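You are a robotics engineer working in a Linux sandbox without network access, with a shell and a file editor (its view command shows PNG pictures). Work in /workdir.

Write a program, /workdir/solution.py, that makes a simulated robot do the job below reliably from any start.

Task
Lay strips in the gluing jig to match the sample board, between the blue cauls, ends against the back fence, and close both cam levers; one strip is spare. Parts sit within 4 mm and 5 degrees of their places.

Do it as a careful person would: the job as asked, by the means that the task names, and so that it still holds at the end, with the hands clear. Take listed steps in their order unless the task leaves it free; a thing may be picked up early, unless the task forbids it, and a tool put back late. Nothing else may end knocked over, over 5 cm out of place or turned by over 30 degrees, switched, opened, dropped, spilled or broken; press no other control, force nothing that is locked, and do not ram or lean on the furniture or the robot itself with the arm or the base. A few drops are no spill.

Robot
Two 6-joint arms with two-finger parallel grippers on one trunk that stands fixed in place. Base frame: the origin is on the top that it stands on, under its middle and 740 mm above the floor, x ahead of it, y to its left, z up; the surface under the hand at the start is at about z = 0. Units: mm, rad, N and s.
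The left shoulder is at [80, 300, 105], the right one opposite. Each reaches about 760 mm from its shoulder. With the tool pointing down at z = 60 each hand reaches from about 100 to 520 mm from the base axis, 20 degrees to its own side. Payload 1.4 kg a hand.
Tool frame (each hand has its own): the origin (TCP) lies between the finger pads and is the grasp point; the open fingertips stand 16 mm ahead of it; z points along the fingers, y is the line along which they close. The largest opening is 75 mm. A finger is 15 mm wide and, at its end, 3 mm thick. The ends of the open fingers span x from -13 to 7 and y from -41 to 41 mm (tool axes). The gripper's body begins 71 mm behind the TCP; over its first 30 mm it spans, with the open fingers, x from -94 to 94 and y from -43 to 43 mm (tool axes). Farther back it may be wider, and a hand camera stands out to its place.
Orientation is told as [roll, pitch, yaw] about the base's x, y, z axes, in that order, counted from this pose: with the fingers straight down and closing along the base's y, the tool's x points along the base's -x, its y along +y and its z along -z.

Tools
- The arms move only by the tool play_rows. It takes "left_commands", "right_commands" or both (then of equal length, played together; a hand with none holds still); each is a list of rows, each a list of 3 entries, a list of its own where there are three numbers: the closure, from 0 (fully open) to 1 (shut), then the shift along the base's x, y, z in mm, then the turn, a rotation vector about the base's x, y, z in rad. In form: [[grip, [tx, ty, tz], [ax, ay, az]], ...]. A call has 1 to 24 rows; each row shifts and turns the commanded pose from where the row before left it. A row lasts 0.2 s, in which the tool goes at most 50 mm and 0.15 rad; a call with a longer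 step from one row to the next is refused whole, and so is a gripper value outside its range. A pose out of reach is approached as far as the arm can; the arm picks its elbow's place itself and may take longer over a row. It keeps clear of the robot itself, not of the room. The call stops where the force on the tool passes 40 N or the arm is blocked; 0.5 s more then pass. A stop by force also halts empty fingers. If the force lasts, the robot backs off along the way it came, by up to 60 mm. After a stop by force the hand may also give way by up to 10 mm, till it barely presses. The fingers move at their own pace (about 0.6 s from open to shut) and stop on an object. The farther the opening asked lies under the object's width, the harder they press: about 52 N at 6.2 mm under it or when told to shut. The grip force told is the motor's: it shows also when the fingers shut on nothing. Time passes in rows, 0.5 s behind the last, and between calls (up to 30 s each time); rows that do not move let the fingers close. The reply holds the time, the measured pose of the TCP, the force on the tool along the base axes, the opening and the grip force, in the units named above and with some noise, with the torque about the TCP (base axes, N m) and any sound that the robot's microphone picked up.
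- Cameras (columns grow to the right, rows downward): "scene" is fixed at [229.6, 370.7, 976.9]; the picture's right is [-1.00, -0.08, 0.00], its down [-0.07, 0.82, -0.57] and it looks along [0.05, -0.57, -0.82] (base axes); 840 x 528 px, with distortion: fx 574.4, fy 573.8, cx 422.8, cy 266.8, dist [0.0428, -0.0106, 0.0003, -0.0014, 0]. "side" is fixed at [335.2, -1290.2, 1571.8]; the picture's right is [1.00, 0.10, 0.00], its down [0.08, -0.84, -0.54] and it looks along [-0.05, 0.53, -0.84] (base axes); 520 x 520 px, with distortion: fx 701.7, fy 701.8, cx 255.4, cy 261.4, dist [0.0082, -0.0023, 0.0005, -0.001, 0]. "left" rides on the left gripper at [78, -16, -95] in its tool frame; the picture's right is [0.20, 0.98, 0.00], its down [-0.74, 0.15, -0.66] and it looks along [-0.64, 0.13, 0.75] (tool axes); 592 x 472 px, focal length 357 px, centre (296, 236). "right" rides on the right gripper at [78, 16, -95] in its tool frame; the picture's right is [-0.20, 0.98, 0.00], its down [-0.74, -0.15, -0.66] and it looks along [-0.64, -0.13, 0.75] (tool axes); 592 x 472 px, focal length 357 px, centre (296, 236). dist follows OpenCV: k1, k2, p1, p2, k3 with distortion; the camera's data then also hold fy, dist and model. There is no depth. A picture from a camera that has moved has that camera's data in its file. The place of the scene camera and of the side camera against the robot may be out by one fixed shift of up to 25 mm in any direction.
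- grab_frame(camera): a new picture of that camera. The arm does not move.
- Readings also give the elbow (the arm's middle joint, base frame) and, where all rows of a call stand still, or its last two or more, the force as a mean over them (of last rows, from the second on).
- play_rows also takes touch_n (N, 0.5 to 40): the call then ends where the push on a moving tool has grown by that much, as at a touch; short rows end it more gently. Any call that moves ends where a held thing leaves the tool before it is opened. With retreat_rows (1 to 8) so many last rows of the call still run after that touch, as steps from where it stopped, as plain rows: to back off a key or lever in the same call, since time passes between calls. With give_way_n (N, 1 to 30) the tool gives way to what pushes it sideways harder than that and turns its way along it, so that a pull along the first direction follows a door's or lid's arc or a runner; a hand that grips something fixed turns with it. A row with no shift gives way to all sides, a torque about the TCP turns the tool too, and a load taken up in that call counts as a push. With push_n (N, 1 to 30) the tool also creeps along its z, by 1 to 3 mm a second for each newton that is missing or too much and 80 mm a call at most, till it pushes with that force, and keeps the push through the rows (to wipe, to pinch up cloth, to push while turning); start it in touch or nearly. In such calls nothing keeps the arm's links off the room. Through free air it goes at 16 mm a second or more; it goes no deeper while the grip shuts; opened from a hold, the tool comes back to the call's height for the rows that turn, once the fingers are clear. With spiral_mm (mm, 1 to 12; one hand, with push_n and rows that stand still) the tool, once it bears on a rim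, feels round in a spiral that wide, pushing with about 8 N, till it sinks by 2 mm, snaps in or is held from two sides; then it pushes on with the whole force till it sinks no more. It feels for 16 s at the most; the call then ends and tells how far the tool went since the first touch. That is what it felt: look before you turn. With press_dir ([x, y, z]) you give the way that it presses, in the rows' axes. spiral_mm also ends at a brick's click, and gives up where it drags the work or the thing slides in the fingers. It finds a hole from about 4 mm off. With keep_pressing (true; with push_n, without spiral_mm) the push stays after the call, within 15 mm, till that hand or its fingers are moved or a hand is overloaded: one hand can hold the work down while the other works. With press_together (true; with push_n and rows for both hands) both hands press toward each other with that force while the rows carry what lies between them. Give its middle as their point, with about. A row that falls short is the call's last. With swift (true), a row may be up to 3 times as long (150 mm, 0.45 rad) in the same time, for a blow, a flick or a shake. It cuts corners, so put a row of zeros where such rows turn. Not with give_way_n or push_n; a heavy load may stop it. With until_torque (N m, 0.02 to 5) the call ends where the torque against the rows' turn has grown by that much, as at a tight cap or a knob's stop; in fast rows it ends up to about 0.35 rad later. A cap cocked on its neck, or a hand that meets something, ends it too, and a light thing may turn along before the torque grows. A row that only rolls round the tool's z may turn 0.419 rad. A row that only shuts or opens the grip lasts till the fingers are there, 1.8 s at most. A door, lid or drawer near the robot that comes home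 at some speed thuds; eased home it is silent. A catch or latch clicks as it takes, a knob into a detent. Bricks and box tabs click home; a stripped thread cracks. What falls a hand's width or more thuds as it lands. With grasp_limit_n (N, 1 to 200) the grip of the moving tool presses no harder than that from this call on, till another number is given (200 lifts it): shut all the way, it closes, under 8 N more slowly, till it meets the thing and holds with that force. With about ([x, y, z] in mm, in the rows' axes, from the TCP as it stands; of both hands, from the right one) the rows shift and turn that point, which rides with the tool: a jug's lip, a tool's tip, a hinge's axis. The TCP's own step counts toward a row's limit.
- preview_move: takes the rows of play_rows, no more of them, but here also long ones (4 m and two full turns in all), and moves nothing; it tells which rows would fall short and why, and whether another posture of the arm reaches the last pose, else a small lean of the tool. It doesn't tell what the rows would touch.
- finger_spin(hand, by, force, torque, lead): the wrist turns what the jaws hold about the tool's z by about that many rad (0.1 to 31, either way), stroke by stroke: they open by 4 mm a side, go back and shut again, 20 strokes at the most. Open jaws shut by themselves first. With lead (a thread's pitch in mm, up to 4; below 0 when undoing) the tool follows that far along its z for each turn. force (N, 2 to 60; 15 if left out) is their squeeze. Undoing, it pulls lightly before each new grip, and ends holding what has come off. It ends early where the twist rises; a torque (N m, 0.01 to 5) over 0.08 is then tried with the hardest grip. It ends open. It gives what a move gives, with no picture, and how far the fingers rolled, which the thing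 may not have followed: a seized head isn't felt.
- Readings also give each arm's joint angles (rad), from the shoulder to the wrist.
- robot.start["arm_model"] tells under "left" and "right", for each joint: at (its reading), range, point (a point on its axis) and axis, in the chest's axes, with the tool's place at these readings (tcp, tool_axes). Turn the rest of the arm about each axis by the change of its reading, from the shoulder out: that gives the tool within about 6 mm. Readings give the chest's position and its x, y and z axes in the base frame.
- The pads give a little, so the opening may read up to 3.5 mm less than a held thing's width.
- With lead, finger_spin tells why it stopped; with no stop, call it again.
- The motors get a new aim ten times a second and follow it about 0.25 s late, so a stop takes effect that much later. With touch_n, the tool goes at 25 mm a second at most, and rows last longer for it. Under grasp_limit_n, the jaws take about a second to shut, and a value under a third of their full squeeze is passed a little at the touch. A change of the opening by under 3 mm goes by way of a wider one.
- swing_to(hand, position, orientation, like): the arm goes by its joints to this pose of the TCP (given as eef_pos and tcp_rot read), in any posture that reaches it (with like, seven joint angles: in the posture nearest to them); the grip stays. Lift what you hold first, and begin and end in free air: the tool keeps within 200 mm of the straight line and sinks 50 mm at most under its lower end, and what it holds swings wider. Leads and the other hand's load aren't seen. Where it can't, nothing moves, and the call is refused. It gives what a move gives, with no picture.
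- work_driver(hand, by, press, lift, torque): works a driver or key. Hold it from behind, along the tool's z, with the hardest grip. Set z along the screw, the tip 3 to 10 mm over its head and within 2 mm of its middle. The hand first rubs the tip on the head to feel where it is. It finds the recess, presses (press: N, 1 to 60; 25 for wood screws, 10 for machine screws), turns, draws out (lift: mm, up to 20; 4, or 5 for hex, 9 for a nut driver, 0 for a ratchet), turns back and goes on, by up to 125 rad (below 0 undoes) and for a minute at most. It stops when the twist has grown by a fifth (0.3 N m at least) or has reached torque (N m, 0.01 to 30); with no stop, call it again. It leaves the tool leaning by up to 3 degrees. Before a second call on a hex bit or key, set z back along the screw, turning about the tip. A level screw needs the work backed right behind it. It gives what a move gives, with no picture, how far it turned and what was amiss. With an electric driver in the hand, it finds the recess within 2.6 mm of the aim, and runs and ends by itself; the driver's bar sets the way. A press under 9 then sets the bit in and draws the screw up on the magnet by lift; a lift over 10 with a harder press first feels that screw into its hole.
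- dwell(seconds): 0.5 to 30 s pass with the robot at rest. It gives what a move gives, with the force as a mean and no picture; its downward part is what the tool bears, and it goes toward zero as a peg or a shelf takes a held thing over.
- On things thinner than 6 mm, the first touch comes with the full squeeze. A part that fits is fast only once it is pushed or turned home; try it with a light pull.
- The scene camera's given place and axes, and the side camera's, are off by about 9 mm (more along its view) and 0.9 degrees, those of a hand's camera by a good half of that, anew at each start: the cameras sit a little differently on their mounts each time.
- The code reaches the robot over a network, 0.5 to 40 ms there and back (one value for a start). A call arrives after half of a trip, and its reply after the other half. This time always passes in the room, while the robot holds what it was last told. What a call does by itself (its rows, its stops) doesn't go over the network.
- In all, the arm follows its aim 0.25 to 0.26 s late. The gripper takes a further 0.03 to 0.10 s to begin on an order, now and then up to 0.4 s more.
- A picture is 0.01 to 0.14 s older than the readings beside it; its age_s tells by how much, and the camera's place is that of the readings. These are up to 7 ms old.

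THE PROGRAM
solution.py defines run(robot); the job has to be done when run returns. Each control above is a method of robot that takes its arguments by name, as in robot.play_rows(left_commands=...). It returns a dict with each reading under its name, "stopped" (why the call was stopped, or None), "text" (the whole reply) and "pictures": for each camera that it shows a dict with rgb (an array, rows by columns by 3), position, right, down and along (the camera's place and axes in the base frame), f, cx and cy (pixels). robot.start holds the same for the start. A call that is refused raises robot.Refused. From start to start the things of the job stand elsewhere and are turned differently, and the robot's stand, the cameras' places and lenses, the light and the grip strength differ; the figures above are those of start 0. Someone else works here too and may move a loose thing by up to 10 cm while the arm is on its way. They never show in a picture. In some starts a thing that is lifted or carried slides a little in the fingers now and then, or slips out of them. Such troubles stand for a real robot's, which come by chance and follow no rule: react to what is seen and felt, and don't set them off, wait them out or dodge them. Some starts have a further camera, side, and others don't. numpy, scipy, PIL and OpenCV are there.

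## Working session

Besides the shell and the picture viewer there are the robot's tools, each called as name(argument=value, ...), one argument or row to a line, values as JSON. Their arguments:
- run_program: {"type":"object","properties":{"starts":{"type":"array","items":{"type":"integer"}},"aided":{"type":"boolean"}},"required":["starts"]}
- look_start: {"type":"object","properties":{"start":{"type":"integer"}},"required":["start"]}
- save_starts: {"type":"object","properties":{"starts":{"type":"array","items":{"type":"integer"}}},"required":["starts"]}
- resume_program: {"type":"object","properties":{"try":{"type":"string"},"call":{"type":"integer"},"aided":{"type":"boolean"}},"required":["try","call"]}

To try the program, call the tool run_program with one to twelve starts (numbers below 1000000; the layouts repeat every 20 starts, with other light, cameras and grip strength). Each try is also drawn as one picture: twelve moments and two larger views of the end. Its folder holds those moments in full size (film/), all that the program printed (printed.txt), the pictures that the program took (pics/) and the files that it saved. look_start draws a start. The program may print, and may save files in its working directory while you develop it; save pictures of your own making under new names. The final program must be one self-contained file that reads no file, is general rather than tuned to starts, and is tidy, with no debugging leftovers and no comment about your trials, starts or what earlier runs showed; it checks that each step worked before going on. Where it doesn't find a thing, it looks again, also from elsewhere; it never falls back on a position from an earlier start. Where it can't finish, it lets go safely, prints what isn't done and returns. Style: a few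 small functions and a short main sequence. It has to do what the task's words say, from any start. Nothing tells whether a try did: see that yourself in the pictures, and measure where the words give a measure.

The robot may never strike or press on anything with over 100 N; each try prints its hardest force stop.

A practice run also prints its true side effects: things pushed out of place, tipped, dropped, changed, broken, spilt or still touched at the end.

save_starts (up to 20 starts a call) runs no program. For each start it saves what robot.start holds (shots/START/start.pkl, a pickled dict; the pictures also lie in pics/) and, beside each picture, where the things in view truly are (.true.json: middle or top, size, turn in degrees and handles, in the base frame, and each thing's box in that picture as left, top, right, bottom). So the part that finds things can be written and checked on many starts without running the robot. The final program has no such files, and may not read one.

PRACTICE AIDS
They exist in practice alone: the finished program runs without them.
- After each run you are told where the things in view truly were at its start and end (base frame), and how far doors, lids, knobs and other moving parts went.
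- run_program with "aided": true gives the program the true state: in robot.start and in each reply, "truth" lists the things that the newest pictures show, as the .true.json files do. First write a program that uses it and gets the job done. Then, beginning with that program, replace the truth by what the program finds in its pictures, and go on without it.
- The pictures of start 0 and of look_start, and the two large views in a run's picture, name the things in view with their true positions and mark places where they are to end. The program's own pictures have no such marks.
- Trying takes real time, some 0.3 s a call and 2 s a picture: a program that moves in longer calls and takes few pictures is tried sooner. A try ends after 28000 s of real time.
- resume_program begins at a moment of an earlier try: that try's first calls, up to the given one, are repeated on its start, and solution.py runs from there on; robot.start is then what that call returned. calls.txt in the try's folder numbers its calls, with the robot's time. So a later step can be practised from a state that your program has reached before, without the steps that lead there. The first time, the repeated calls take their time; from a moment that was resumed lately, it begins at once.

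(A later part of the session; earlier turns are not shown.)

```bash
cd /workdir; ls; ls dev runs; wc -l dev/*.py; cat dev/see.py
```

```text
dev
pics
runs
shots
solution.py
start0
view
dev:
F.pkl
P.pkl
__pycache__
arm1.py
ba.py
cal1.py
cal2.py
cal3.py
col1.py
col2.py
coldata.pkl
exp.py
fing.py
fit0.py
fr1.py
hcams.pkl
hcams2.pkl
hcams3.pkl
hcams4.pkl
jig0.py
kin.py
models.py
mont.py
scams.pkl
see.py
t1.py
t2.py
vis0.py

runs:
002_start1
003_start0
004_start0
004_start16
005_start1
   31 dev/arm1.py
   62 dev/ba.py
   15 dev/cal1.py
   14 dev/cal2.py
   35 dev/cal3.py
   43 dev/col1.py
   28 dev/col2.py
   31 dev/exp.py
   48 dev/fing.py
  104 dev/fit0.py
   15 dev/fr1.py
   21 dev/jig0.py
   38 dev/kin.py
  172 dev/models.py
   12 dev/mont.py
  305 dev/see.py
   54 dev/t1.py
   31 dev/t2.py
   14 dev/vis0.py
 1073 total
import cv2
import numpy as np
from scipy.spatial import ConvexHull
from scipy.spatial.transform import Rotation

DEG = np.pi / 180

# Colour classes. Each look of a class (lit, shaded, glaring) is a mean and a spread of
# (log R/G, log G/B, log brightness), counted from the colour of the table.
TABLE, PLATE, PALE, BROWN, RED, BLUE, DARK = range(7)
LOOKS = [
    (TABLE, (0, 0, 0), (.04, .055, .25)), (TABLE, (0, .08, -.8), (.055, .1, .45)),
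    (PLATE, (.08, -.06, .7), (.035, .045, .3)), (PLATE, (.11, -.02, .1), (.035, .06, .3)),
    (PALE, (.16, .11, .7), (.05, .08, .27)), (PALE, (.24, .26, .15), (.055, .13, .38)),
    (BROWN, (.48, .38, -.15), (.08, .14, .3)), (BROWN, (.48, .62, -1), (.11, .2, .38)),
    (BROWN, (.28, .03, .2), (.08, .08, .3)),
    (RED, (1, .5, -.7), (.14, .28, .5)), (RED, (.6, 0, .1), (.2, .1, .3)),
    (BLUE, (-.7, -.55, -.4), (.33, .13, .55)), (BLUE, (-.18, -.35, .4), (.14, .1, .3)),
    (DARK, (.08, -.1, -1), (.08, .11, .45)),
]


def turn(vector):
    return cv2.Rodrigues(np.asarray(vector, float))[0]


def turn_of(matrix):
    return Rotation.from_matrix(matrix[:3, :3]).as_rotvec()


def frame(place, axes=np.eye(3)):
    pose = np.eye(4)
    pose[:3, :3], pose[:3, 3] = axes, place
    return pose


def flat(x, y, yaw=0.0, z=0.0):
    return frame([x, y, z], turn([0, 0, yaw]))


def twist(six):
    return frame(six[:3], turn(six[3:]))


def carry(pose, points):
    return np.asarray(points) @ pose[:3, :3].T + pose[:3, 3]


def heading(pose):
    return np.arctan2(pose[1, 0], pose[0, 0])


inv = np.linalg.inv
norm = np.linalg.norm


class Shape:
    """A convex solid: its face planes and closely spaced points on its edges."""

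    def __init__(self, colour, corners):
        self.colour, self.corners = colour, np.array(corners, float)
        hull = ConvexHull(self.corners)
        self.planes = np.unique(hull.equations.round(5), axis=0)
        edges = []
        for i, others in enumerate(hull.neighbors):
            for k, j in enumerate(others):
                one, two = hull.equations[i, :3], hull.equations[j, :3]
                if i < j and one @ two < .9999:
                    a, b = self.corners[np.delete(hull.simplices[i], k)]
                    n = int(norm(b - a) / 1.5) + 1
                    at = a + np.outer((np.arange(n) + .5) / n, b - a)
                    rest = np.r_[(b - a) / norm(b - a), one, two, norm(b - a) / n]
                    edges.append(np.c_[at, np.tile(rest, (n, 1))])
        self.edges = np.vstack(edges)


def box(colour, xs, ys, zs):
    return Shape(colour, [(x, y, z) for x in xs for y in ys for z in zs])


def drum(colour, x, y, radius, zs):
    return Shape(colour, [(x + radius * np.cos(a), y + radius * np.sin(a), z)
                          for a in np.arange(24) * 15 * DEG for z in zs])


class Body:
    """A rigid thing, placed against its parent, with the covariance of that place."""

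    def __init__(self, name, shapes, pose, parent=None):
        self.name, self.shapes, self.pose, self.parent = name, shapes, pose, parent
        self.doubt = np.zeros((6, 6))

    def loosen(self, mm=(0, 0, 0), degrees=(0, 0, 0)):
        self.doubt = self.doubt + np.diag(np.r_[mm, np.multiply(degrees, DEG)] ** 2)
        return self

    def world(self):
        return self.pose if self.parent is None else self.parent.world() @ self.pose

    def rides_on(self, other):
        return self is other or (self.parent is not None and self.parent.rides_on(other))


class View:
    """One picture, freed of distortion, with the body that stands for its camera."""

    def __init__(self, picture, camera):
        rgb, self.f, self.camera = picture["rgb"], picture["f"], camera
        self.centre = np.array([picture["cx"], picture["cy"]]) - .5
        if "dist" in picture:
            ideal = np.array([[self.f, 0, self.centre[0]], [0, self.f, self.centre[1]], [0, 0, 1]])
            real = ideal.copy()
            real[1, 1] = picture["fy"]
            rgb = cv2.undistort(rgb, real, np.array(picture["dist"], float), None, ideal)
        self.rgb = cv2.GaussianBlur(rgb.astype(np.float32), (0, 0), .6)
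        self.size = np.array(rgb.shape[1::-1])
        r, g, b = cv2.split(np.log(self.rgb + 12))
        self.tone = cv2.merge([r - g, g - b, (r + g + b) / 3])

    def project(self, points):
        """Pixels of points in the base frame; far outside the picture if behind the camera."""
        seen = carry(inv(self.camera.world()), points)
        depth = seen[..., 2:]
        return np.where(depth > 5, self.f * seen[..., :2] / np.maximum(depth, 5) + self.centre, -1e4)

    def inside(self, pixels, border=4):
        return np.all((pixels > border) & (pixels < self.size - 1 - border), axis=-1)

    def rays(self, pixels):
        return np.c_[(pixels - self.centre) / self.f, np.ones(len(pixels))] @ self.camera.world()[:3, :3].T

    def cast(self, pixels, bodies):
        """What each pixel shows: its depth, the body's index (-1 for the table) and the colour."""
        eye, rays = self.camera.world()[:3, 3], self.rays(pixels)
        depth = -eye[2] / np.minimum(rays[:, 2], -1e-3)
        owner, colour = np.full(len(rays), -1), np.full(len(rays), TABLE)
        for index, body in enumerate(bodies):
            pose = body.world()
            for shape in body.shapes:
                corners = self.project(carry(pose, shape.corners))
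                near = np.arange(len(rays))
                if corners.max() < -9e3:
                    continue
                if corners.min() > -9e3:
                    near = near[np.all((pixels >= corners.min(0)) & (pixels <= corners.max(0)), 1)]
                slope = rays[near] @ pose[:3, :3] @ shape.planes[:, :3].T + 1e-12
                meet = -(shape.planes @ inv(pose) @ np.r_[eye, 1]) / slope
                enter = np.where(slope < 0, meet, 0).max(1)
                hit = (enter > 0) & (enter < np.where(slope > 0, meet, 1e9).min(1)) & (enter < depth[near])
                depth[near[hit]], owner[near[hit]], colour[near[hit]] = enter[hit], index, shape.colour
        return depth, owner, colour

    def classify(self, bodies):
        """Balance the picture on table and jig plate, and give each pixel its class odds."""
        pixels = np.mgrid[4:self.size[0] - 4:8, 4:self.size[1] - 4:8].reshape(2, -1).T
        depth, _, colour = self.cast(pixels, bodies)
        ground = self.camera.world()[:3, 3] + self.rays(pixels) * depth[:, None]
        tone = self.tone[pixels[:, 1], pixels[:, 0]]
        usable = (abs(ground[:, 0] - 350) < 300) & (abs(ground[:, 1]) < 750)
        table = usable & (colour == TABLE) & (abs(tone[:, 0] + .04) < .14) & (abs(tone[:, 1] - .08) < .2)
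        table &= (tone[:, 2] > 3.8) & (tone[:, 2] < 5.3)
        plate = (colour == PLATE) & (abs(tone[:, 0]) < .2) & (abs(tone[:, 1]) < .2) & (tone[:, 2] > 4.6)
        votes = np.r_[tone[table], tone[plate] - LOOKS[2][1], np.tile([-.04, .09, 4.55], (20, 1))]
        self.tone -= np.median(votes, 0).astype(np.float32)
        odds = np.zeros((DARK + 1, *self.tone.shape[:2]), np.float32)
        for colour, mean, spread in LOOKS:
            off = cv2.transform(self.tone, np.c_[np.diag(1 / np.array(spread)), -np.divide(mean, spread)])
            np.maximum(odds[colour], (1 + cv2.transform(off * off, np.full((1, 3), 1 / 8))) ** -5, out=odds[colour])
        self.odds = odds / (odds.sum(0) + .004)

    def odds_at(self, colours, pixels, odds=None):
        x, y = (np.clip(pixels[..., i] + .5, 0, self.size[i] - 1).astype(int) for i in (0, 1))
        return (self.odds if odds is None else odds)[colours, y, x]


class Outline:
    """The edge points of the bodies that a view should show, and the colours on their two sides."""

    def __init__(self, view, bodies, spacing=5.0):
        eye, rows = view.camera.world()[:3, 3], []
        for index, body in enumerate(bodies):
            pose = body.world()
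            edges = np.vstack([shape.edges for shape in body.shapes])
            sight = carry(inv(pose), eye) - edges[:, :3]
            one, two = (np.sum(edges[:, k:k + 3] * sight, 1) > 0 for k in (6, 9))
            sharp = np.sum(edges[:, 6:9] * edges[:, 9:12], 1) < .5
            edges = edges[(one != two) | (one & two & sharp)]
            points = carry(pose, edges[:, :3])
            pixels = view.project(points)
            step = view.project(points + edges[:, 3:6] @ pose[:3, :3].T * edges[:, 12:]) - pixels
            length = norm(step, axis=1) * view.inside(pixels)
            keep = np.diff(np.cumsum(np.minimum(length, spacing)) // spacing, prepend=0) > 0
            rows.append(np.c_[points, pixels, step[:, ::-1] * [-1, 1] / (length[:, None] + 1e-9),
                              np.full(len(points), index)][keep])
        rows = np.vstack(rows)
        depth = carry(inv(view.camera.world()), rows[:, :3])[:, 2]
        sides = [view.cast(rows[:, 3:5] + k * rows[:, 5:7], bodies) for k in (-2, 2)]
        shown = view.cast(rows[:, 3:5], bodies)[0] > depth - 1.5
        shown &= (sides[0][1] == rows[:, 7]) | (sides[1][1] == rows[:, 7])
        shown &= (sides[0][2] != DARK) | (sides[1][2] != DARK)
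        rows = rows[shown]
        self.points, self.pixels, self.normals = rows[:, :3], rows[:, 3:5], rows[:, 5:7]
        self.owner = rows[:, 7].astype(int)
        self.colours = [side[2][shown] for side in sides]
        self.view, self.bodies = view, bodies

    def motion(self, mover):
        """How the pixels move with a small twist of the mover: points by 2 by 6."""
        sign = np.array([body.rides_on(mover) for body in self.bodies])[self.owner] * 1.0
        sign -= self.view.camera.rides_on(mover)
        pose, camera = mover.world(), self.view.camera.world()
        axes = pose[:3, :3].T
        spin = np.cross(axes, (self.points - pose[:3, 3])[:, None])
        moves = np.concatenate([np.broadcast_to(axes, spin.shape), spin], 1) @ camera[:3, :3]
        seen = carry(inv(camera), self.points)[:, None]
        shift = (moves[..., :2] - seen[..., :2] / seen[..., 2:] * moves[..., 2:]) * self.view.f / seen[..., 2:]
        return shift.transpose(0, 2, 1) * sign[:, None, None]

    def edges_near(self, reach):
        """Offsets along each normal, and how well an edge of the expected colours shows there."""
        offsets = np.arange(-reach - 1, reach + 1.1, .5)
        line = self.pixels[:, None] + offsets[:, None] * self.normals[:, None]
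        along = self.normals[:, None, ::-1] * [1.3, -1.3]
        profile = sum(cv2.remap(self.view.rgb, (line + k * along).astype(np.float32), None, cv2.INTER_LINEAR,
                                borderMode=cv2.BORDER_REPLICATE) for k in (-1, 0, 1)) / 3
        step = profile[:, 3:] - profile[:, :-3]
        grey = step.mean(2, keepdims=True)
        size = np.sqrt(grey[..., 0] ** 2 + 3 * np.sum((step - grey) ** 2, 2))
        before, size, after = size[:, :-2], size[:, 1:-1], size[:, 2:]
        peak = (size > before) & (size >= after)
        offsets = offsets[2:-3] + .25 + peak * .25 * (after - before) / np.maximum(2 * size - before - after, 1e-6)
        level = profile[:, 2:-3].mean(2) + 25
        merit = peak * np.clip((size / level - .035) / .12, 0, 1)
        line = self.pixels[:, None] + offsets[..., None] * self.normals[:, None]
        for k, colours in zip((-2.5, 2.5), self.colours):
            merit = merit * (.25 + .75 * np.sqrt(self.view.odds_at(colours[:, None], line + k * self.normals[:, None])))
        return offsets, merit


def search(outline, motion, start, rng):
    """The unit-normal step of one mover that best lays the outline's colours on the picture's."""
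    use = (outline.colours[0] != outline.colours[1]) & (np.abs(motion).sum((1, 2)) > 0)
    use = rng.permutation(np.flatnonzero(use))[:350]
    if len(use) < 8:
        return start
    pixels, normals, motion = outline.pixels[use], outline.normals[use], motion[use]
    mean, spread, best = start, 1.4 * np.eye(len(start)), start
    for count, gap in ((1500, 6), (500, 5), (400, 4), (300, 3), (300, 2.5)):
        tries = np.r_[[best], mean + rng.normal(size=(count, len(start))) @ spread.T]
        at = pixels + np.einsum("nik,tk->tni", motion, tries - start, optimize=True)
        one, two = (outline.view.odds_at(colours[use], at + k * normals)
                    for k, colours in zip((-gap, gap), outline.colours))
        score = (one + two + 2 * one * two).sum(1) * 20 / max(len(use), 60) - .5 * np.sum(tries ** 2, 1)
        elite = tries[np.argsort(-score)[:25]]
        best, mean = elite[0], (elite[0] + elite.mean(0)) / 2
        spread = np.linalg.cholesky(np.cov(elite.T) * 1.5 + 1e-4 * np.eye(len(start)))
    return best


def fit(view, bodies, movers):
    """Move the movers, within their doubt, till the bodies' edges lie on the picture's.

    Gives for each body the number of edge points in view and the share of them that was found."""
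    rng = np.random.default_rng(0)
    roots = []
    for mover in movers:
        size, axes = np.linalg.eigh(mover.doubt)
        roots.append(axes[:, size > 1e-9] * np.sqrt(size[size > 1e-9]))
    spans = np.split(np.arange(sum(root.shape[1] for root in roots)), np.cumsum([r.shape[1] for r in roots])[:-1])
    starts, state = [mover.pose for mover in movers], np.zeros(spans[-1][-1] + 1)

    def settle():
        for mover, start, root, span in zip(movers, starts, roots, spans):
            mover.pose = start @ twist(root @ state[span])
        return Outline(view, bodies)

    outline = settle()
    for mover, root, span in zip(movers, roots, spans):
        motion = outline.motion(mover) @ root
        if np.abs(motion).max(initial=0) > 3:
            state[span] = search(outline, motion, state[span], rng)
            outline = settle()
    for widths in ((4, 3, 3, 2), (2, 2, 1.5, 1), (1, 1, .8)):
        if len(outline.owner) < 5:
            return np.zeros(len(bodies)), np.zeros(len(bodies))
        slope = np.hstack([np.einsum("ni,nik->nk", outline.normals, outline.motion(mover) @ root)
                           for mover, root in zip(movers, roots)])
        offsets, merit = outline.edges_near(3 * widths[0])
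        base = state.copy()
        for width in widths:
            miss = offsets - (slope @ (state - base))[:, None]
            weight = merit * np.exp(-.5 * (miss / width) ** 2)
            total = weight.sum(1)
            found = total / (total + .1)
            miss = (weight * miss).sum(1) / (total + 1e-9)
            weighted = slope.T * found / (2 + width ** 2)
            firmness = weighted @ slope + np.eye(len(state))
            state += np.linalg.solve(firmness, weighted @ miss - state)
        owner = outline.owner
        outline = settle()
    doubt = inv(firmness)
    for mover, root, span in zip(movers, roots, spans):
        mover.doubt = root @ doubt[np.ix_(span, span)] @ root.T
    count = np.bincount(owner, minlength=len(bodies))
    return count, np.bincount(owner, found, len(bodies)) / np.maximum(count, 1)
```

```bash
cd /workdir; cat dev/models.py
```

```text
# ---------------------------------------------------------------- the things

LENGTH = 200
KINDS = {  # colour, width, height
    "caul": (BLUE, 20, 40), "maple": (PALE, 16, 22), "padauk": (RED, 16, 22),
    "narrow walnut": (BROWN, 16, 22), "wide walnut": (BROWN, 30, 22), "cherry": (BROWN, 34, 22),
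}
# The jig's frame has its origin under the near cam's pivot, x toward the back fence, y toward the side fence.
BED, BACK_FENCE, SIDE_FENCE = 12.5, 153.5, 276
LEVER_OPEN, LEVER_SHUT, LEVER_LENGTH = -80 * DEG, -180 * DEG, 63.2


class Part(Body):
    """A strip or caul; its frame has x along it and the origin in its middle."""

    def __init__(self, name, pose):
        super().__init__(name, [], pose)
        self.rename(name)

    def rename(self, name):
        self.name = name
        self.colour, self.width, self.height = KINDS[name]
        self.shapes = [box(self.colour, *[(-size / 2, size / 2) for size in (LENGTH, self.width, self.height)])]


def make_jig(pose):
    """The jig and its two cam levers."""
    jig = Body("jig", [box(PLATE, (-63, 176), (-63, 300), (0, BED)),
                       box(PALE, (-63, 178), (SIDE_FENCE, 300), (BED, 41)),
                       box(PALE, (BACK_FENCE, 178), (41, SIDE_FENCE), (BED, 26.7))], pose)
    lever = [drum(PALE, -1.1, -16.9, 28, (15, 35)), box(PALE, (-12, 73.7), (-8.4, 8.4), (37.4, 45)),
             drum(RED, LEVER_LENGTH, 0, 8.9, (45, 80))]
    return [jig] + [Body("lever", lever, flat(x, 0, LEVER_OPEN), jig) for x in (0, 110)]


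def make_fingers(tool, opening):
    tip = [(7.6, -.7, 11), (7.6, 2.2, 11), (-4, -.7, 11), (-4, 2, 11)]
    knee = [(7.3, -.3, -11.4), (7.3, 5.7, -11.4), (-23, -.3, -11.4)]
    root = [(8.3, 4.6, -56.4), (8.3, 23.2, -56.4), (-65.8, 3.2, -56.4),
            (8.3, 4.6, -80), (8.3, 22.3, -80), (-75.8, 3.2, -80)]
    return Body("fingers", [Shape(DARK, np.add(corners, [0, opening / 2, 0]) * [1, side, 1])
                            for side in (-1, 1) for corners in (tip + knee, knee + root)], np.eye(4), tool)


# ---------------------------------------------------------------- finding things in a picture

CELL = 4
FLOOR = np.mgrid[-100:800:CELL, -900:900:CELL].transpose(1, 2, 0).astype(float)


def floor_map(view, image, z):
    """A picture's values as they lie on the level z, in the cells of FLOOR."""
    pixels = view.project(np.dstack([FLOOR, np.full(FLOOR.shape[:2], z)])).astype(np.float32)
    return cv2.remap(image, pixels, None, cv2.INTER_LINEAR)


def patch(length, width, yaw):
    """A filter that averages a floor map over a turned rectangle."""
    reach = int(np.hypot(length, width) / 2 / CELL) + 1
    x, y = np.mgrid[-reach:reach + 1, -reach:reach + 1] * CELL
    along, across = x * np.cos(yaw) + y * np.sin(yaw), y * np.cos(yaw) - x * np.sin(yaw)
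    return (np.clip((length / 2 - abs(along)) / CELL + .5, 0, 1)
            * np.clip((width / 2 - abs(across)) / CELL + .5, 0, 1)).astype(np.float32)


def ringed(length, width, ends, sides, yaw):
    """Filters for the mean over a rectangle, over the bands at its ends and over those at its sides."""
    size = len(patch(length + 2 * ends, width + 2 * sides, yaw))
    core, longer, wider = (np.pad(p, (size - len(p)) // 2) for p in (
        patch(length, width, yaw), patch(length + 2 * ends, width, yaw), patch(length, width + 2 * sides, yaw)))
    return [p / p.sum() for p in (core, longer - core, wider - core)]


def peaks(scores, yaws, least, count, apart):
    """The best places (x, y, yaw) in a stack of floor maps, one map for each yaw."""
    best, yaw = np.max(scores, 0), np.array(yaws)[np.argmax(scores, 0)]
    found = []
    while len(found) < count and best.max() > least:
        at = np.unravel_index(best.argmax(), best.shape)
        found.append((best[at], *FLOOR[at], yaw[at]))
        local = (FLOOR - FLOOR[at]) @ turn([0, 0, yaw[at]])[:2, :2]
        best[np.all(abs(local) < apart, axis=2)] = -1
    return found


def find_jig(view):
    """The jig and its levers, if the picture shows them."""
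    plate = floor_map(view, view.odds[PLATE] + view.odds[PALE], BED)
    table = floor_map(view, view.odds[TABLE], 0)
    yaws, scores = np.arange(-30, 31, 10) * DEG, []
    for yaw in yaws:
        core, ends, sides = ringed(240, 364, 28, 28, yaw)
        scores.append(cv2.filter2D(plate - table, -1, core) + cv2.filter2D(table, -1, (ends + sides) / 2))
    best, least = None, .5
    for _, x, y, yaw in peaks(scores, yaws, .5, 3, (50, 50)):
        bodies = make_jig(flat(x, y, yaw) @ flat(-57, -118))
        for mm, degrees in ((20, 6), (5, 1.5)):
            count, share = fit(view, bodies, [bodies[0].loosen((mm, mm, mm / 3), (degrees / 10, degrees / 10, degrees))])
        if count.sum() > 100 and share @ count / count.sum() > least:
            best, least = bodies, share @ count / count.sum()
    return best


def cover(view, bodies, body, colour):
    """The mean odds of a colour where the picture should show the body, and the share of it in view."""
    points = carry(body.world(), np.mgrid[-.47:.47:40j, -.25:.25:2j, -.25:.25:2j].reshape(3, -1).T
                   * [LENGTH, body.width, body.height])
    pixels = view.project(points)
    pixels = pixels[view.inside(pixels)]
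    pixels = pixels[view.cast(pixels, bodies)[1] == bodies.index(body)]
    return (view.odds_at(colour, pixels).mean() if len(pixels) else 0), len(pixels) / len(points)


def redness(view, part):
    """How much redder than green a part's top is, against the table's brightness around it."""
    along = np.linspace(-85, 85, 30)

    def light(across, z):
        pixels = view.project(carry(part.world(), [(x, y, z) for x in along for y in across]))
        x, y = pixels[view.inside(pixels)].round().astype(int).T
        return view.rgb[y, x] ** 2.2, view.odds[TABLE, y, x] > .5

    top, _ = light((-6, 0, 6), part.height / 2)
    around, table = light((-75, -60, -45, -30, 30, 45, 60, 75), -part.height / 2)
    if table.sum() < 10 or len(top) < 10:
        return 0
    grey = np.percentile(around[table], 70, axis=0)
    return np.median(top[:, 0] / grey[0] - top[:, 1] / grey[1])


def find_parts(view, bodies):
    """The parts that a picture shows besides the known bodies."""
    pixels = np.mgrid[0:view.size[1]:3, 0:view.size[0]:3][::-1].transpose(1, 2, 0)
    _, owner, colours = (a.reshape(pixels.shape[:2]) for a in view.cast(pixels.reshape(-1, 2), bodies))
    yaws, guesses = np.arange(0, 180, 5) * DEG, []
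    for name in ("caul", "maple", "padauk", "narrow walnut", "wide walnut"):
        colour, width, height = KINDS[name]
        known = cv2.dilate(((owner >= 0) & np.isin(colours, (colour, DARK))).astype(np.uint8), np.ones((2, 2)))
        odds = view.odds[colour] * (1 - cv2.resize(known, tuple(view.size)))
        levels = [floor_map(view, odds, z) for z in (2, height / 2, height - 2)]
        solid = (np.min(levels, 0) + np.mean(levels, 0)) / 2
        if cv2.blur(solid, (3, 3)).max() > .5:
            filters = [ringed(LENGTH, width, 14, 8, yaw) for yaw in yaws]
            scores = [cv2.filter2D(solid, -1, core - .6 * ends - .6 * sides) for core, ends, sides in filters]
            guesses += [(*peak, name) for peak in peaks(scores, yaws, .36, 6, (150, 14))]
    found = []
    for score, x, y, yaw, name in sorted(guesses, reverse=True):
        part = Part(name, flat(x, y, yaw, KINDS[name][2] / 2)).loosen((6, 3, 0), (0, 0, 2))
        near = [body for body in bodies + found
                if not isinstance(body, Part) or norm(body.world()[:3, 3] - part.pose[:3, 3]) < 230]
        if any(isinstance(body, Part) and overlap(part, body) > 5 for body in near):
            continue
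        count, share = fit(view, near + [part], [part])
        filled, shown = cover(view, near + [part], part, part.colour)
        part.dbg=(score,share[-1],filled,shown,count[-1],redness(view, part))
        if share[-1] > .3 and filled > .3 and shown > .3:
            if name == "wide walnut" and redness(view, part) > 1.9:
                part.rename("cherry")
            found.append(part)
    return found


def depth_in(body, points):
    """How deep each point lies in a body; less than zero outside."""
    local = carry(inv(body.world()), points)
    return np.max([-(local @ shape.planes[:, :3].T + shape.planes[:, 3]).max(-1) for shape in body.shapes], 0)


def overlap(part, other):
    return part.width / 2 + depth_in(other, carry(part.world(), np.outer(np.linspace(-90, 90, 19), [1, 0, 0]))).max()
```

```bash
cd /workdir; cat dev/kin.py; cat dev/exp.py; cat solution.py; cat dev/mont.py; cat dev/t1.py
```

```text
import numpy as np
from scipy.spatial.transform import Rotation as Rot
DOWN=np.diag([-1.,1,-1])
J=[0,1,3,4,5,6]
def rotv(v):
    import cv2
    return cv2.Rodrigues(np.asarray(v,float))[0]
def logr(R): return Rot.from_matrix(R).as_rotvec()
def T(R,p):
    M=np.eye(4); M[:3,:3]=R; M[:3,3]=p; return M
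def tool(p,rpy): return T(Rot.from_euler('xyz',rpy).as_matrix()@DOWN,p)
def read(r,h): return tool(r[h+'_eef_pos'],r[h+'_tcp_rot'])
class Chain:
    def __init__(s,start,h):
        m=start['arm_model'][h]; c=np.array([0,0,105.])
        s.at=np.array(m['at'])[J]; s.lim=np.array(m['range'])[J]
        s.pt=np.array(m['point'])[J]+c; s.ax=np.array(m['axis'])[J]; s.ax/=np.linalg.norm(s.ax,axis=1)[:,None]
        s.T0=T(Rot.from_matrix(np.array(m['tool_axes']).T).as_matrix(),np.array(m['tcp'])+c)
    def fk(s,q,full=False):
        M=np.eye(4); A=[];P=[]
        for a,p,d in zip(s.ax,s.pt,q-s.at):
            A.append(M[:3,:3]@a); P.append(M[:3,:3]@p+M[:3,3])
            R=rotv(a*d); M=M@T(R,p-R@p)
        M=M@s.T0
        if full: return M,np.array(A),np.array(P)
        return M
    def ik(s,G,q=None,margin=0.0):
        if q is None:
            q=np.array([0,.5,1.3,1.3,1.57,0]); 
            b=np.arctan2(G[1,3]-s.pt[0,1],G[0,3]-s.pt[0,0]); q[0]=b*np.sign(s.ax[0,2])
        for _ in range(40):
            M,A,P=s.fk(q,True)
            e=np.r_[G[:3,3]-M[:3,3],200*logr(G[:3,:3]@M[:3,:3].T)]
            if np.abs(e).max()<.05: break
            Jm=np.r_[np.cross(A,M[:3,3]-P).T,200*A.T]
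            d=np.linalg.solve(Jm.T@Jm+100*np.eye(6),Jm.T@e); d*=min(1,.5/np.abs(d).max())
            q=np.clip(q+d,s.lim[:,0]+margin,s.lim[:,1]-margin)
        return q,np.linalg.norm(e)
import numpy as np, pickle
from kin import *
class A:
    def __init__(s,robot,h,log):
        s.robot=robot; s.h=h; s.c=Chain(robot.start,h); s.cmd=read(robot.start,h); s.log=log; s.r=robot.start; s.grip=0
    def q(s): return np.array(s.r[s.h+'_joint angles'])[J]
    def play(s,poses,still=0,**kw):
        rows=[]
        for P in poses:
            rows.append([s.grip,list(P[:3,3]-s.cmd[:3,3]),list(logr(P[:3,:3]@s.cmd[:3,:3].T))]); s.cmd=P
        rows+=[[s.grip,[0,0,0],[0,0,0]]]*still
        for i in range(0,len(rows),24):
            s.r=s.robot.play_rows(**{s.h+'_commands':rows[i:i+24]},**kw)
            s.log.append(('move',s.h,s.cmd.copy(),s.r))
            if s.r['stopped'] or 'out of reach' in s.r['text']: print('!!',s.r['stopped'],[l for l in s.r['text'].split('\n') if 'reach' in l])
        return s.r
    def goto(s,G,still=3):
        q0=s.c.ik(s.cmd,s.q())[0]; q1,e=s.c.ik(G,margin=.04)
        if e>1: return False
        for n in range(1,80):
            P=[s.c.fk(q0+(q1-q0)*k/n) for k in range(1,n+1)]
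            if all(np.linalg.norm(a[:3,3]-b[:3,3])<42 and np.linalg.norm(logr(a[:3,:3]@b[:3,:3].T))<.14 for a,b in zip([s.cmd]+P,P)): break
        s.play(P,still); return True
    def line(s,G,step=20,still=2,**kw):
        d=G[:3,3]-s.cmd[:3,3]; rv=logr(G[:3,:3]@s.cmd[:3,:3].T); n=int(max(1,np.ceil(np.linalg.norm(d)/step),np.ceil(np.linalg.norm(rv)/.12)))
        return s.play([T(rotv(rv*k/n)@s.cmd[:3,:3],s.cmd[:3,3]+d*k/n) for k in range(1,n+1)],still,**kw)
    def pic(s,cam=None):
        r=s.robot.grab_frame(camera=cam or s.h); s.log.append(('pic',s.h,s.r,r)); return r
def hand(p,yaw,tilt,bearing=None):
    b=yaw if bearing is None else bearing
    return T(rotv(-tilt*np.array([-np.sin(b),np.cos(b),0]))@rotv([0,0,yaw])@DOWN,p)
import sys; sys.path.insert(0,'/workdir/dev')
from exp import *
np.set_printoptions(precision=1,suppress=True,linewidth=170)
BAND=np.radians([.45,1.1,.9,.8,.6,.8])
def err(a,G):
    M=read(a.r,a.h); return np.r_[M[:3,3]-G[:3,3],np.degrees(logr(M[:3,:3]@G[:3,:3].T))]
def servo(a,G,k,n=5,still=1):
    qg=a.c.ik(G,a.q())[0]; out=[]
    for it in range(n):
        q=a.c.ik(read(a.r,a.h),a.q())[0]; qc=a.c.ik(a.cmd,q)[0]; e=qg-q; s=np.sign(e); lead=qc-q
        new=np.where(abs(e)>np.radians(.08),qg+s*np.maximum(s*lead,k*BAND),qc) if k else qc+e
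        a.line(a.c.fk(new),10,still); x=err(a,G); out.append((np.linalg.norm(x[:3]),np.linalg.norm(x[3:])))
    return np.array(out)
def run(robot):
    log=[('start',None,None,robot.start)]
    a=A(robot,'right',log); rng=np.random.default_rng(1)
    for p in ([300,-400,130],[302,-401,131],[320,-300,120]):
        t=a.r['clock']; a.r=robot.swing_to(hand='right',position=p,orientation=[0,-.1,0]); a.cmd=tool(p,[0,-.1,0]); print('swing',err(a,a.cmd),a.r['clock']-t)
        a.play([],3); print('   ',err(a,a.cmd))
    for k,still in ((0,1),(.5,1),(.8,1),(1.,1),(.8,3)):
        R=[]
        for i in range(8):
            G=hand(np.array([330,-280,90])+rng.uniform(-1,1,3)*[8,8,8],rng.uniform(-.03,.03),.15)
            R.append(servo(a,G,k,5,still))
        R=np.array(R); print(k,still,'mm',R[:,:,0].mean(0),R[:,:,0].max(0),'deg',R[:,:,1].mean(0),R[:,:,1].max(0))
    # slow ramp, one joint at a time
    for j in range(6):
        q0=a.c.ik(a.cmd,a.q())[0]; tr=[]
        for d in list(np.arange(.3,3.1,.3))+list(np.arange(2.7,-.1,-.3)):
            q=q0.copy(); q[j]+=np.radians(d); a.line(a.c.fk(q),20,0); tr.append(np.degrees(a.q()[j]-q0[j]))
        print(j,np.round(tr,2).tolist())
    pickle.dump(log,open('log.pkl','wb'))
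import sys, cv2, numpy as np
def mont(files, cols, out, scale=1.0, labels=None):
    ims=[cv2.imread(f) if isinstance(f,str) else f for f in files]
    ims=[cv2.resize(i,None,fx=scale,fy=scale,interpolation=cv2.INTER_AREA if scale<1 else cv2.INTER_CUBIC) for i in ims]
    h=max(i.shape[0] for i in ims); w=max(i.shape[1] for i in ims)
    rows=(len(ims)+cols-1)//cols
    M=np.zeros((rows*h,cols*w,3),np.uint8)
    for k,i in enumerate(ims):
        i=i.copy()
        if labels: cv2.putText(i,str(labels[k]),(5,20),0,0.6,(0,255,255),2)
        M[k//cols*h:k//cols*h+i.shape[0],k%cols*w:k%cols*w+i.shape[1]]=i
    cv2.imwrite(out,M)
import os; os.environ['OMP_NUM_THREADS']='1'; os.environ['OPENBLAS_NUM_THREADS']='1'
import sys,pickle,time,json; sys.path.insert(0,'/workdir/dev')
from see import *
from kin import Chain,J,read
from vis0 import campose
from jig0 import mount,P0
from mont import mont
np.set_printoptions(precision=1,suppress=True,linewidth=170)
COL=dict(maple=PALE,walnut=BROWN,cherry=BROWN,padauk=RED,caul=BLUE)
def parts(tr):
    return [Body(t['name'],[box(COL[t['name'].split()[1]],(-100,100),(-t['size'][0]/2,t['size'][0]/2),(0,t['size'][2]))],flat(*t['centre'][:2],np.radians(t['yaw']+90))) for t in tr if 'size' in t and 'sample' not in t['name']]
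def jig(p,piv):
    j=Body('jig',[box(PLATE,(p['px0'],p['px1']),(p['py0'],p['py1']),(0,p['pz'])),box(PALE,(p['sx0'],p['sx1']),(p['sy0'],p['sy1']),(p['pz'],p['sz'])),box(PALE,(p['bx0'],p['bx1']),(p['by0'],p['sy0']),(p['pz'],p['bz']))],flat(*piv[:2]))
    sh=[drum(PALE,p['cx'],p['cy'],p['cr'],(p['cz0'],p['cz1'])),box(PALE,(p['ax0'],p['ax1']),(-p['aw'],p['aw']),(p['az0'],p['az1'])),drum(RED,p['hd'],0,p['hr'],(p['az1'],p['hz']))]
    return [j]+[Body('lever',sh,flat(dx,0,p['ang']/100),j) for dx in (0,110)]
P0=dict(P0,cx=0,cy=-18)
F0=dict(tx=3,tbx=-8,tt=2,kz=-10,kt=6.5,kx=3,sz=-50,st=22,sx=4,bx=-50)
def fingers(w,tool,f=F0):
    sh=[]
    for s in(-1,1):
        kb=f['tbx']+(f['bx']-f['tbx'])*(16-f['kz'])/(16-f['sz'])
        tip=[(f['tx'],0,16),(f['tx'],f['tt'],16),(f['tbx'],0,16),(f['tbx'],f['tt'],16)]
        knee=[(f['kx'],0,f['kz']),(f['kx'],f['kt'],f['kz']),(kb,0,f['kz']),(kb,f['kt']-2,f['kz'])]
        top=[(f['sx'],0,f['sz']),(f['sx'],f['st'],f['sz']),(f['bx'],0,f['sz']),(f['bx'],f['st']-5,f['sz'])]
        end=[(x,y,-90) for x,y,z in top]
        for P in(tip+knee,knee+top+end): sh.append(Shape(DARK,[(x,s*(y+w/2),z) for x,y,z in P]))
    return Body('fingers',sh,np.eye(4),tool)
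def crop(p): return dict(p,rgb=p['rgb'][:405])
def draw(v,bodies,z=1):
    im=cv2.resize(v.rgb[...,::-1].astype(np.uint8),None,fx=z,fy=z,interpolation=cv2.INTER_CUBIC); o=Outline(v,bodies,3)
    for k in o.pixels: cv2.circle(im,tuple((((k+.5)*z-.5)*16).astype(int)),8,(0,255,0),-1,cv2.LINE_AA,4)
    return im
def drawodds(v):
    c=np.array([(0,140,0),(255,255,255),(0,255,255),(0,90,160),(0,0,255),(255,0,0),(90,0,90)],np.float32)
    return np.einsum('khw,kc->hwc',v.odds,c).astype(np.uint8)
if __name__=='__main__':
 ims=[]; out=[]
 for run in ('004_start0','004_start16'):
  L=pickle.load(open(f'/workdir/runs/{run}/log.pkl','rb'))
  tr=L[0][3]['truth']; piv=[t for t in tr if t['name']=='near cam lever'][0]['pivot']; W=parts(tr)+jig(P0,piv)
  M=None
  for k,(tag,h,r,g) in enumerate([l for l in L if l[0]=='pic']):
    t=time.time()
    tool=Body('tool',[],read(r,h)).loosen((6,6,4),(2.5,2.5,2.5))
    if M is None: cam=Body('cam',[],mount(h),tool).loosen((4,4,4),(.5,.5,.5)); M=1
    cam.parent=tool
    v=View(g['pictures'][h],cam); fi=fingers(r[h+'_width'],tool); B=W+[fi]; v.classify(B)
    if k<6: fit(v,[fi],[cam])
    n,q=fit(v,B,[tool]); qq=(n*q)[:-1].sum()/n[:-1].sum()
    print(k,round(qq,2),round(q[-1],2),round(time.time()-t,1),end=' | '); out.append((run,k,cam.world(),qq))
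    if k in (2,5,6,7,10,22): ims.append(draw(v,B)) if run=='004_start0' or k in(2,5,7) else 0
    if k in (2,5,6) and run=='004_start0': ims.append(drawodds(v))
  print(cam.pose[:3,3])
 mont(ims,4,'/workdir/view/a.png',.75); pickle.dump(out,open('/workdir/dev/hcams3.pkl','wb'))
```

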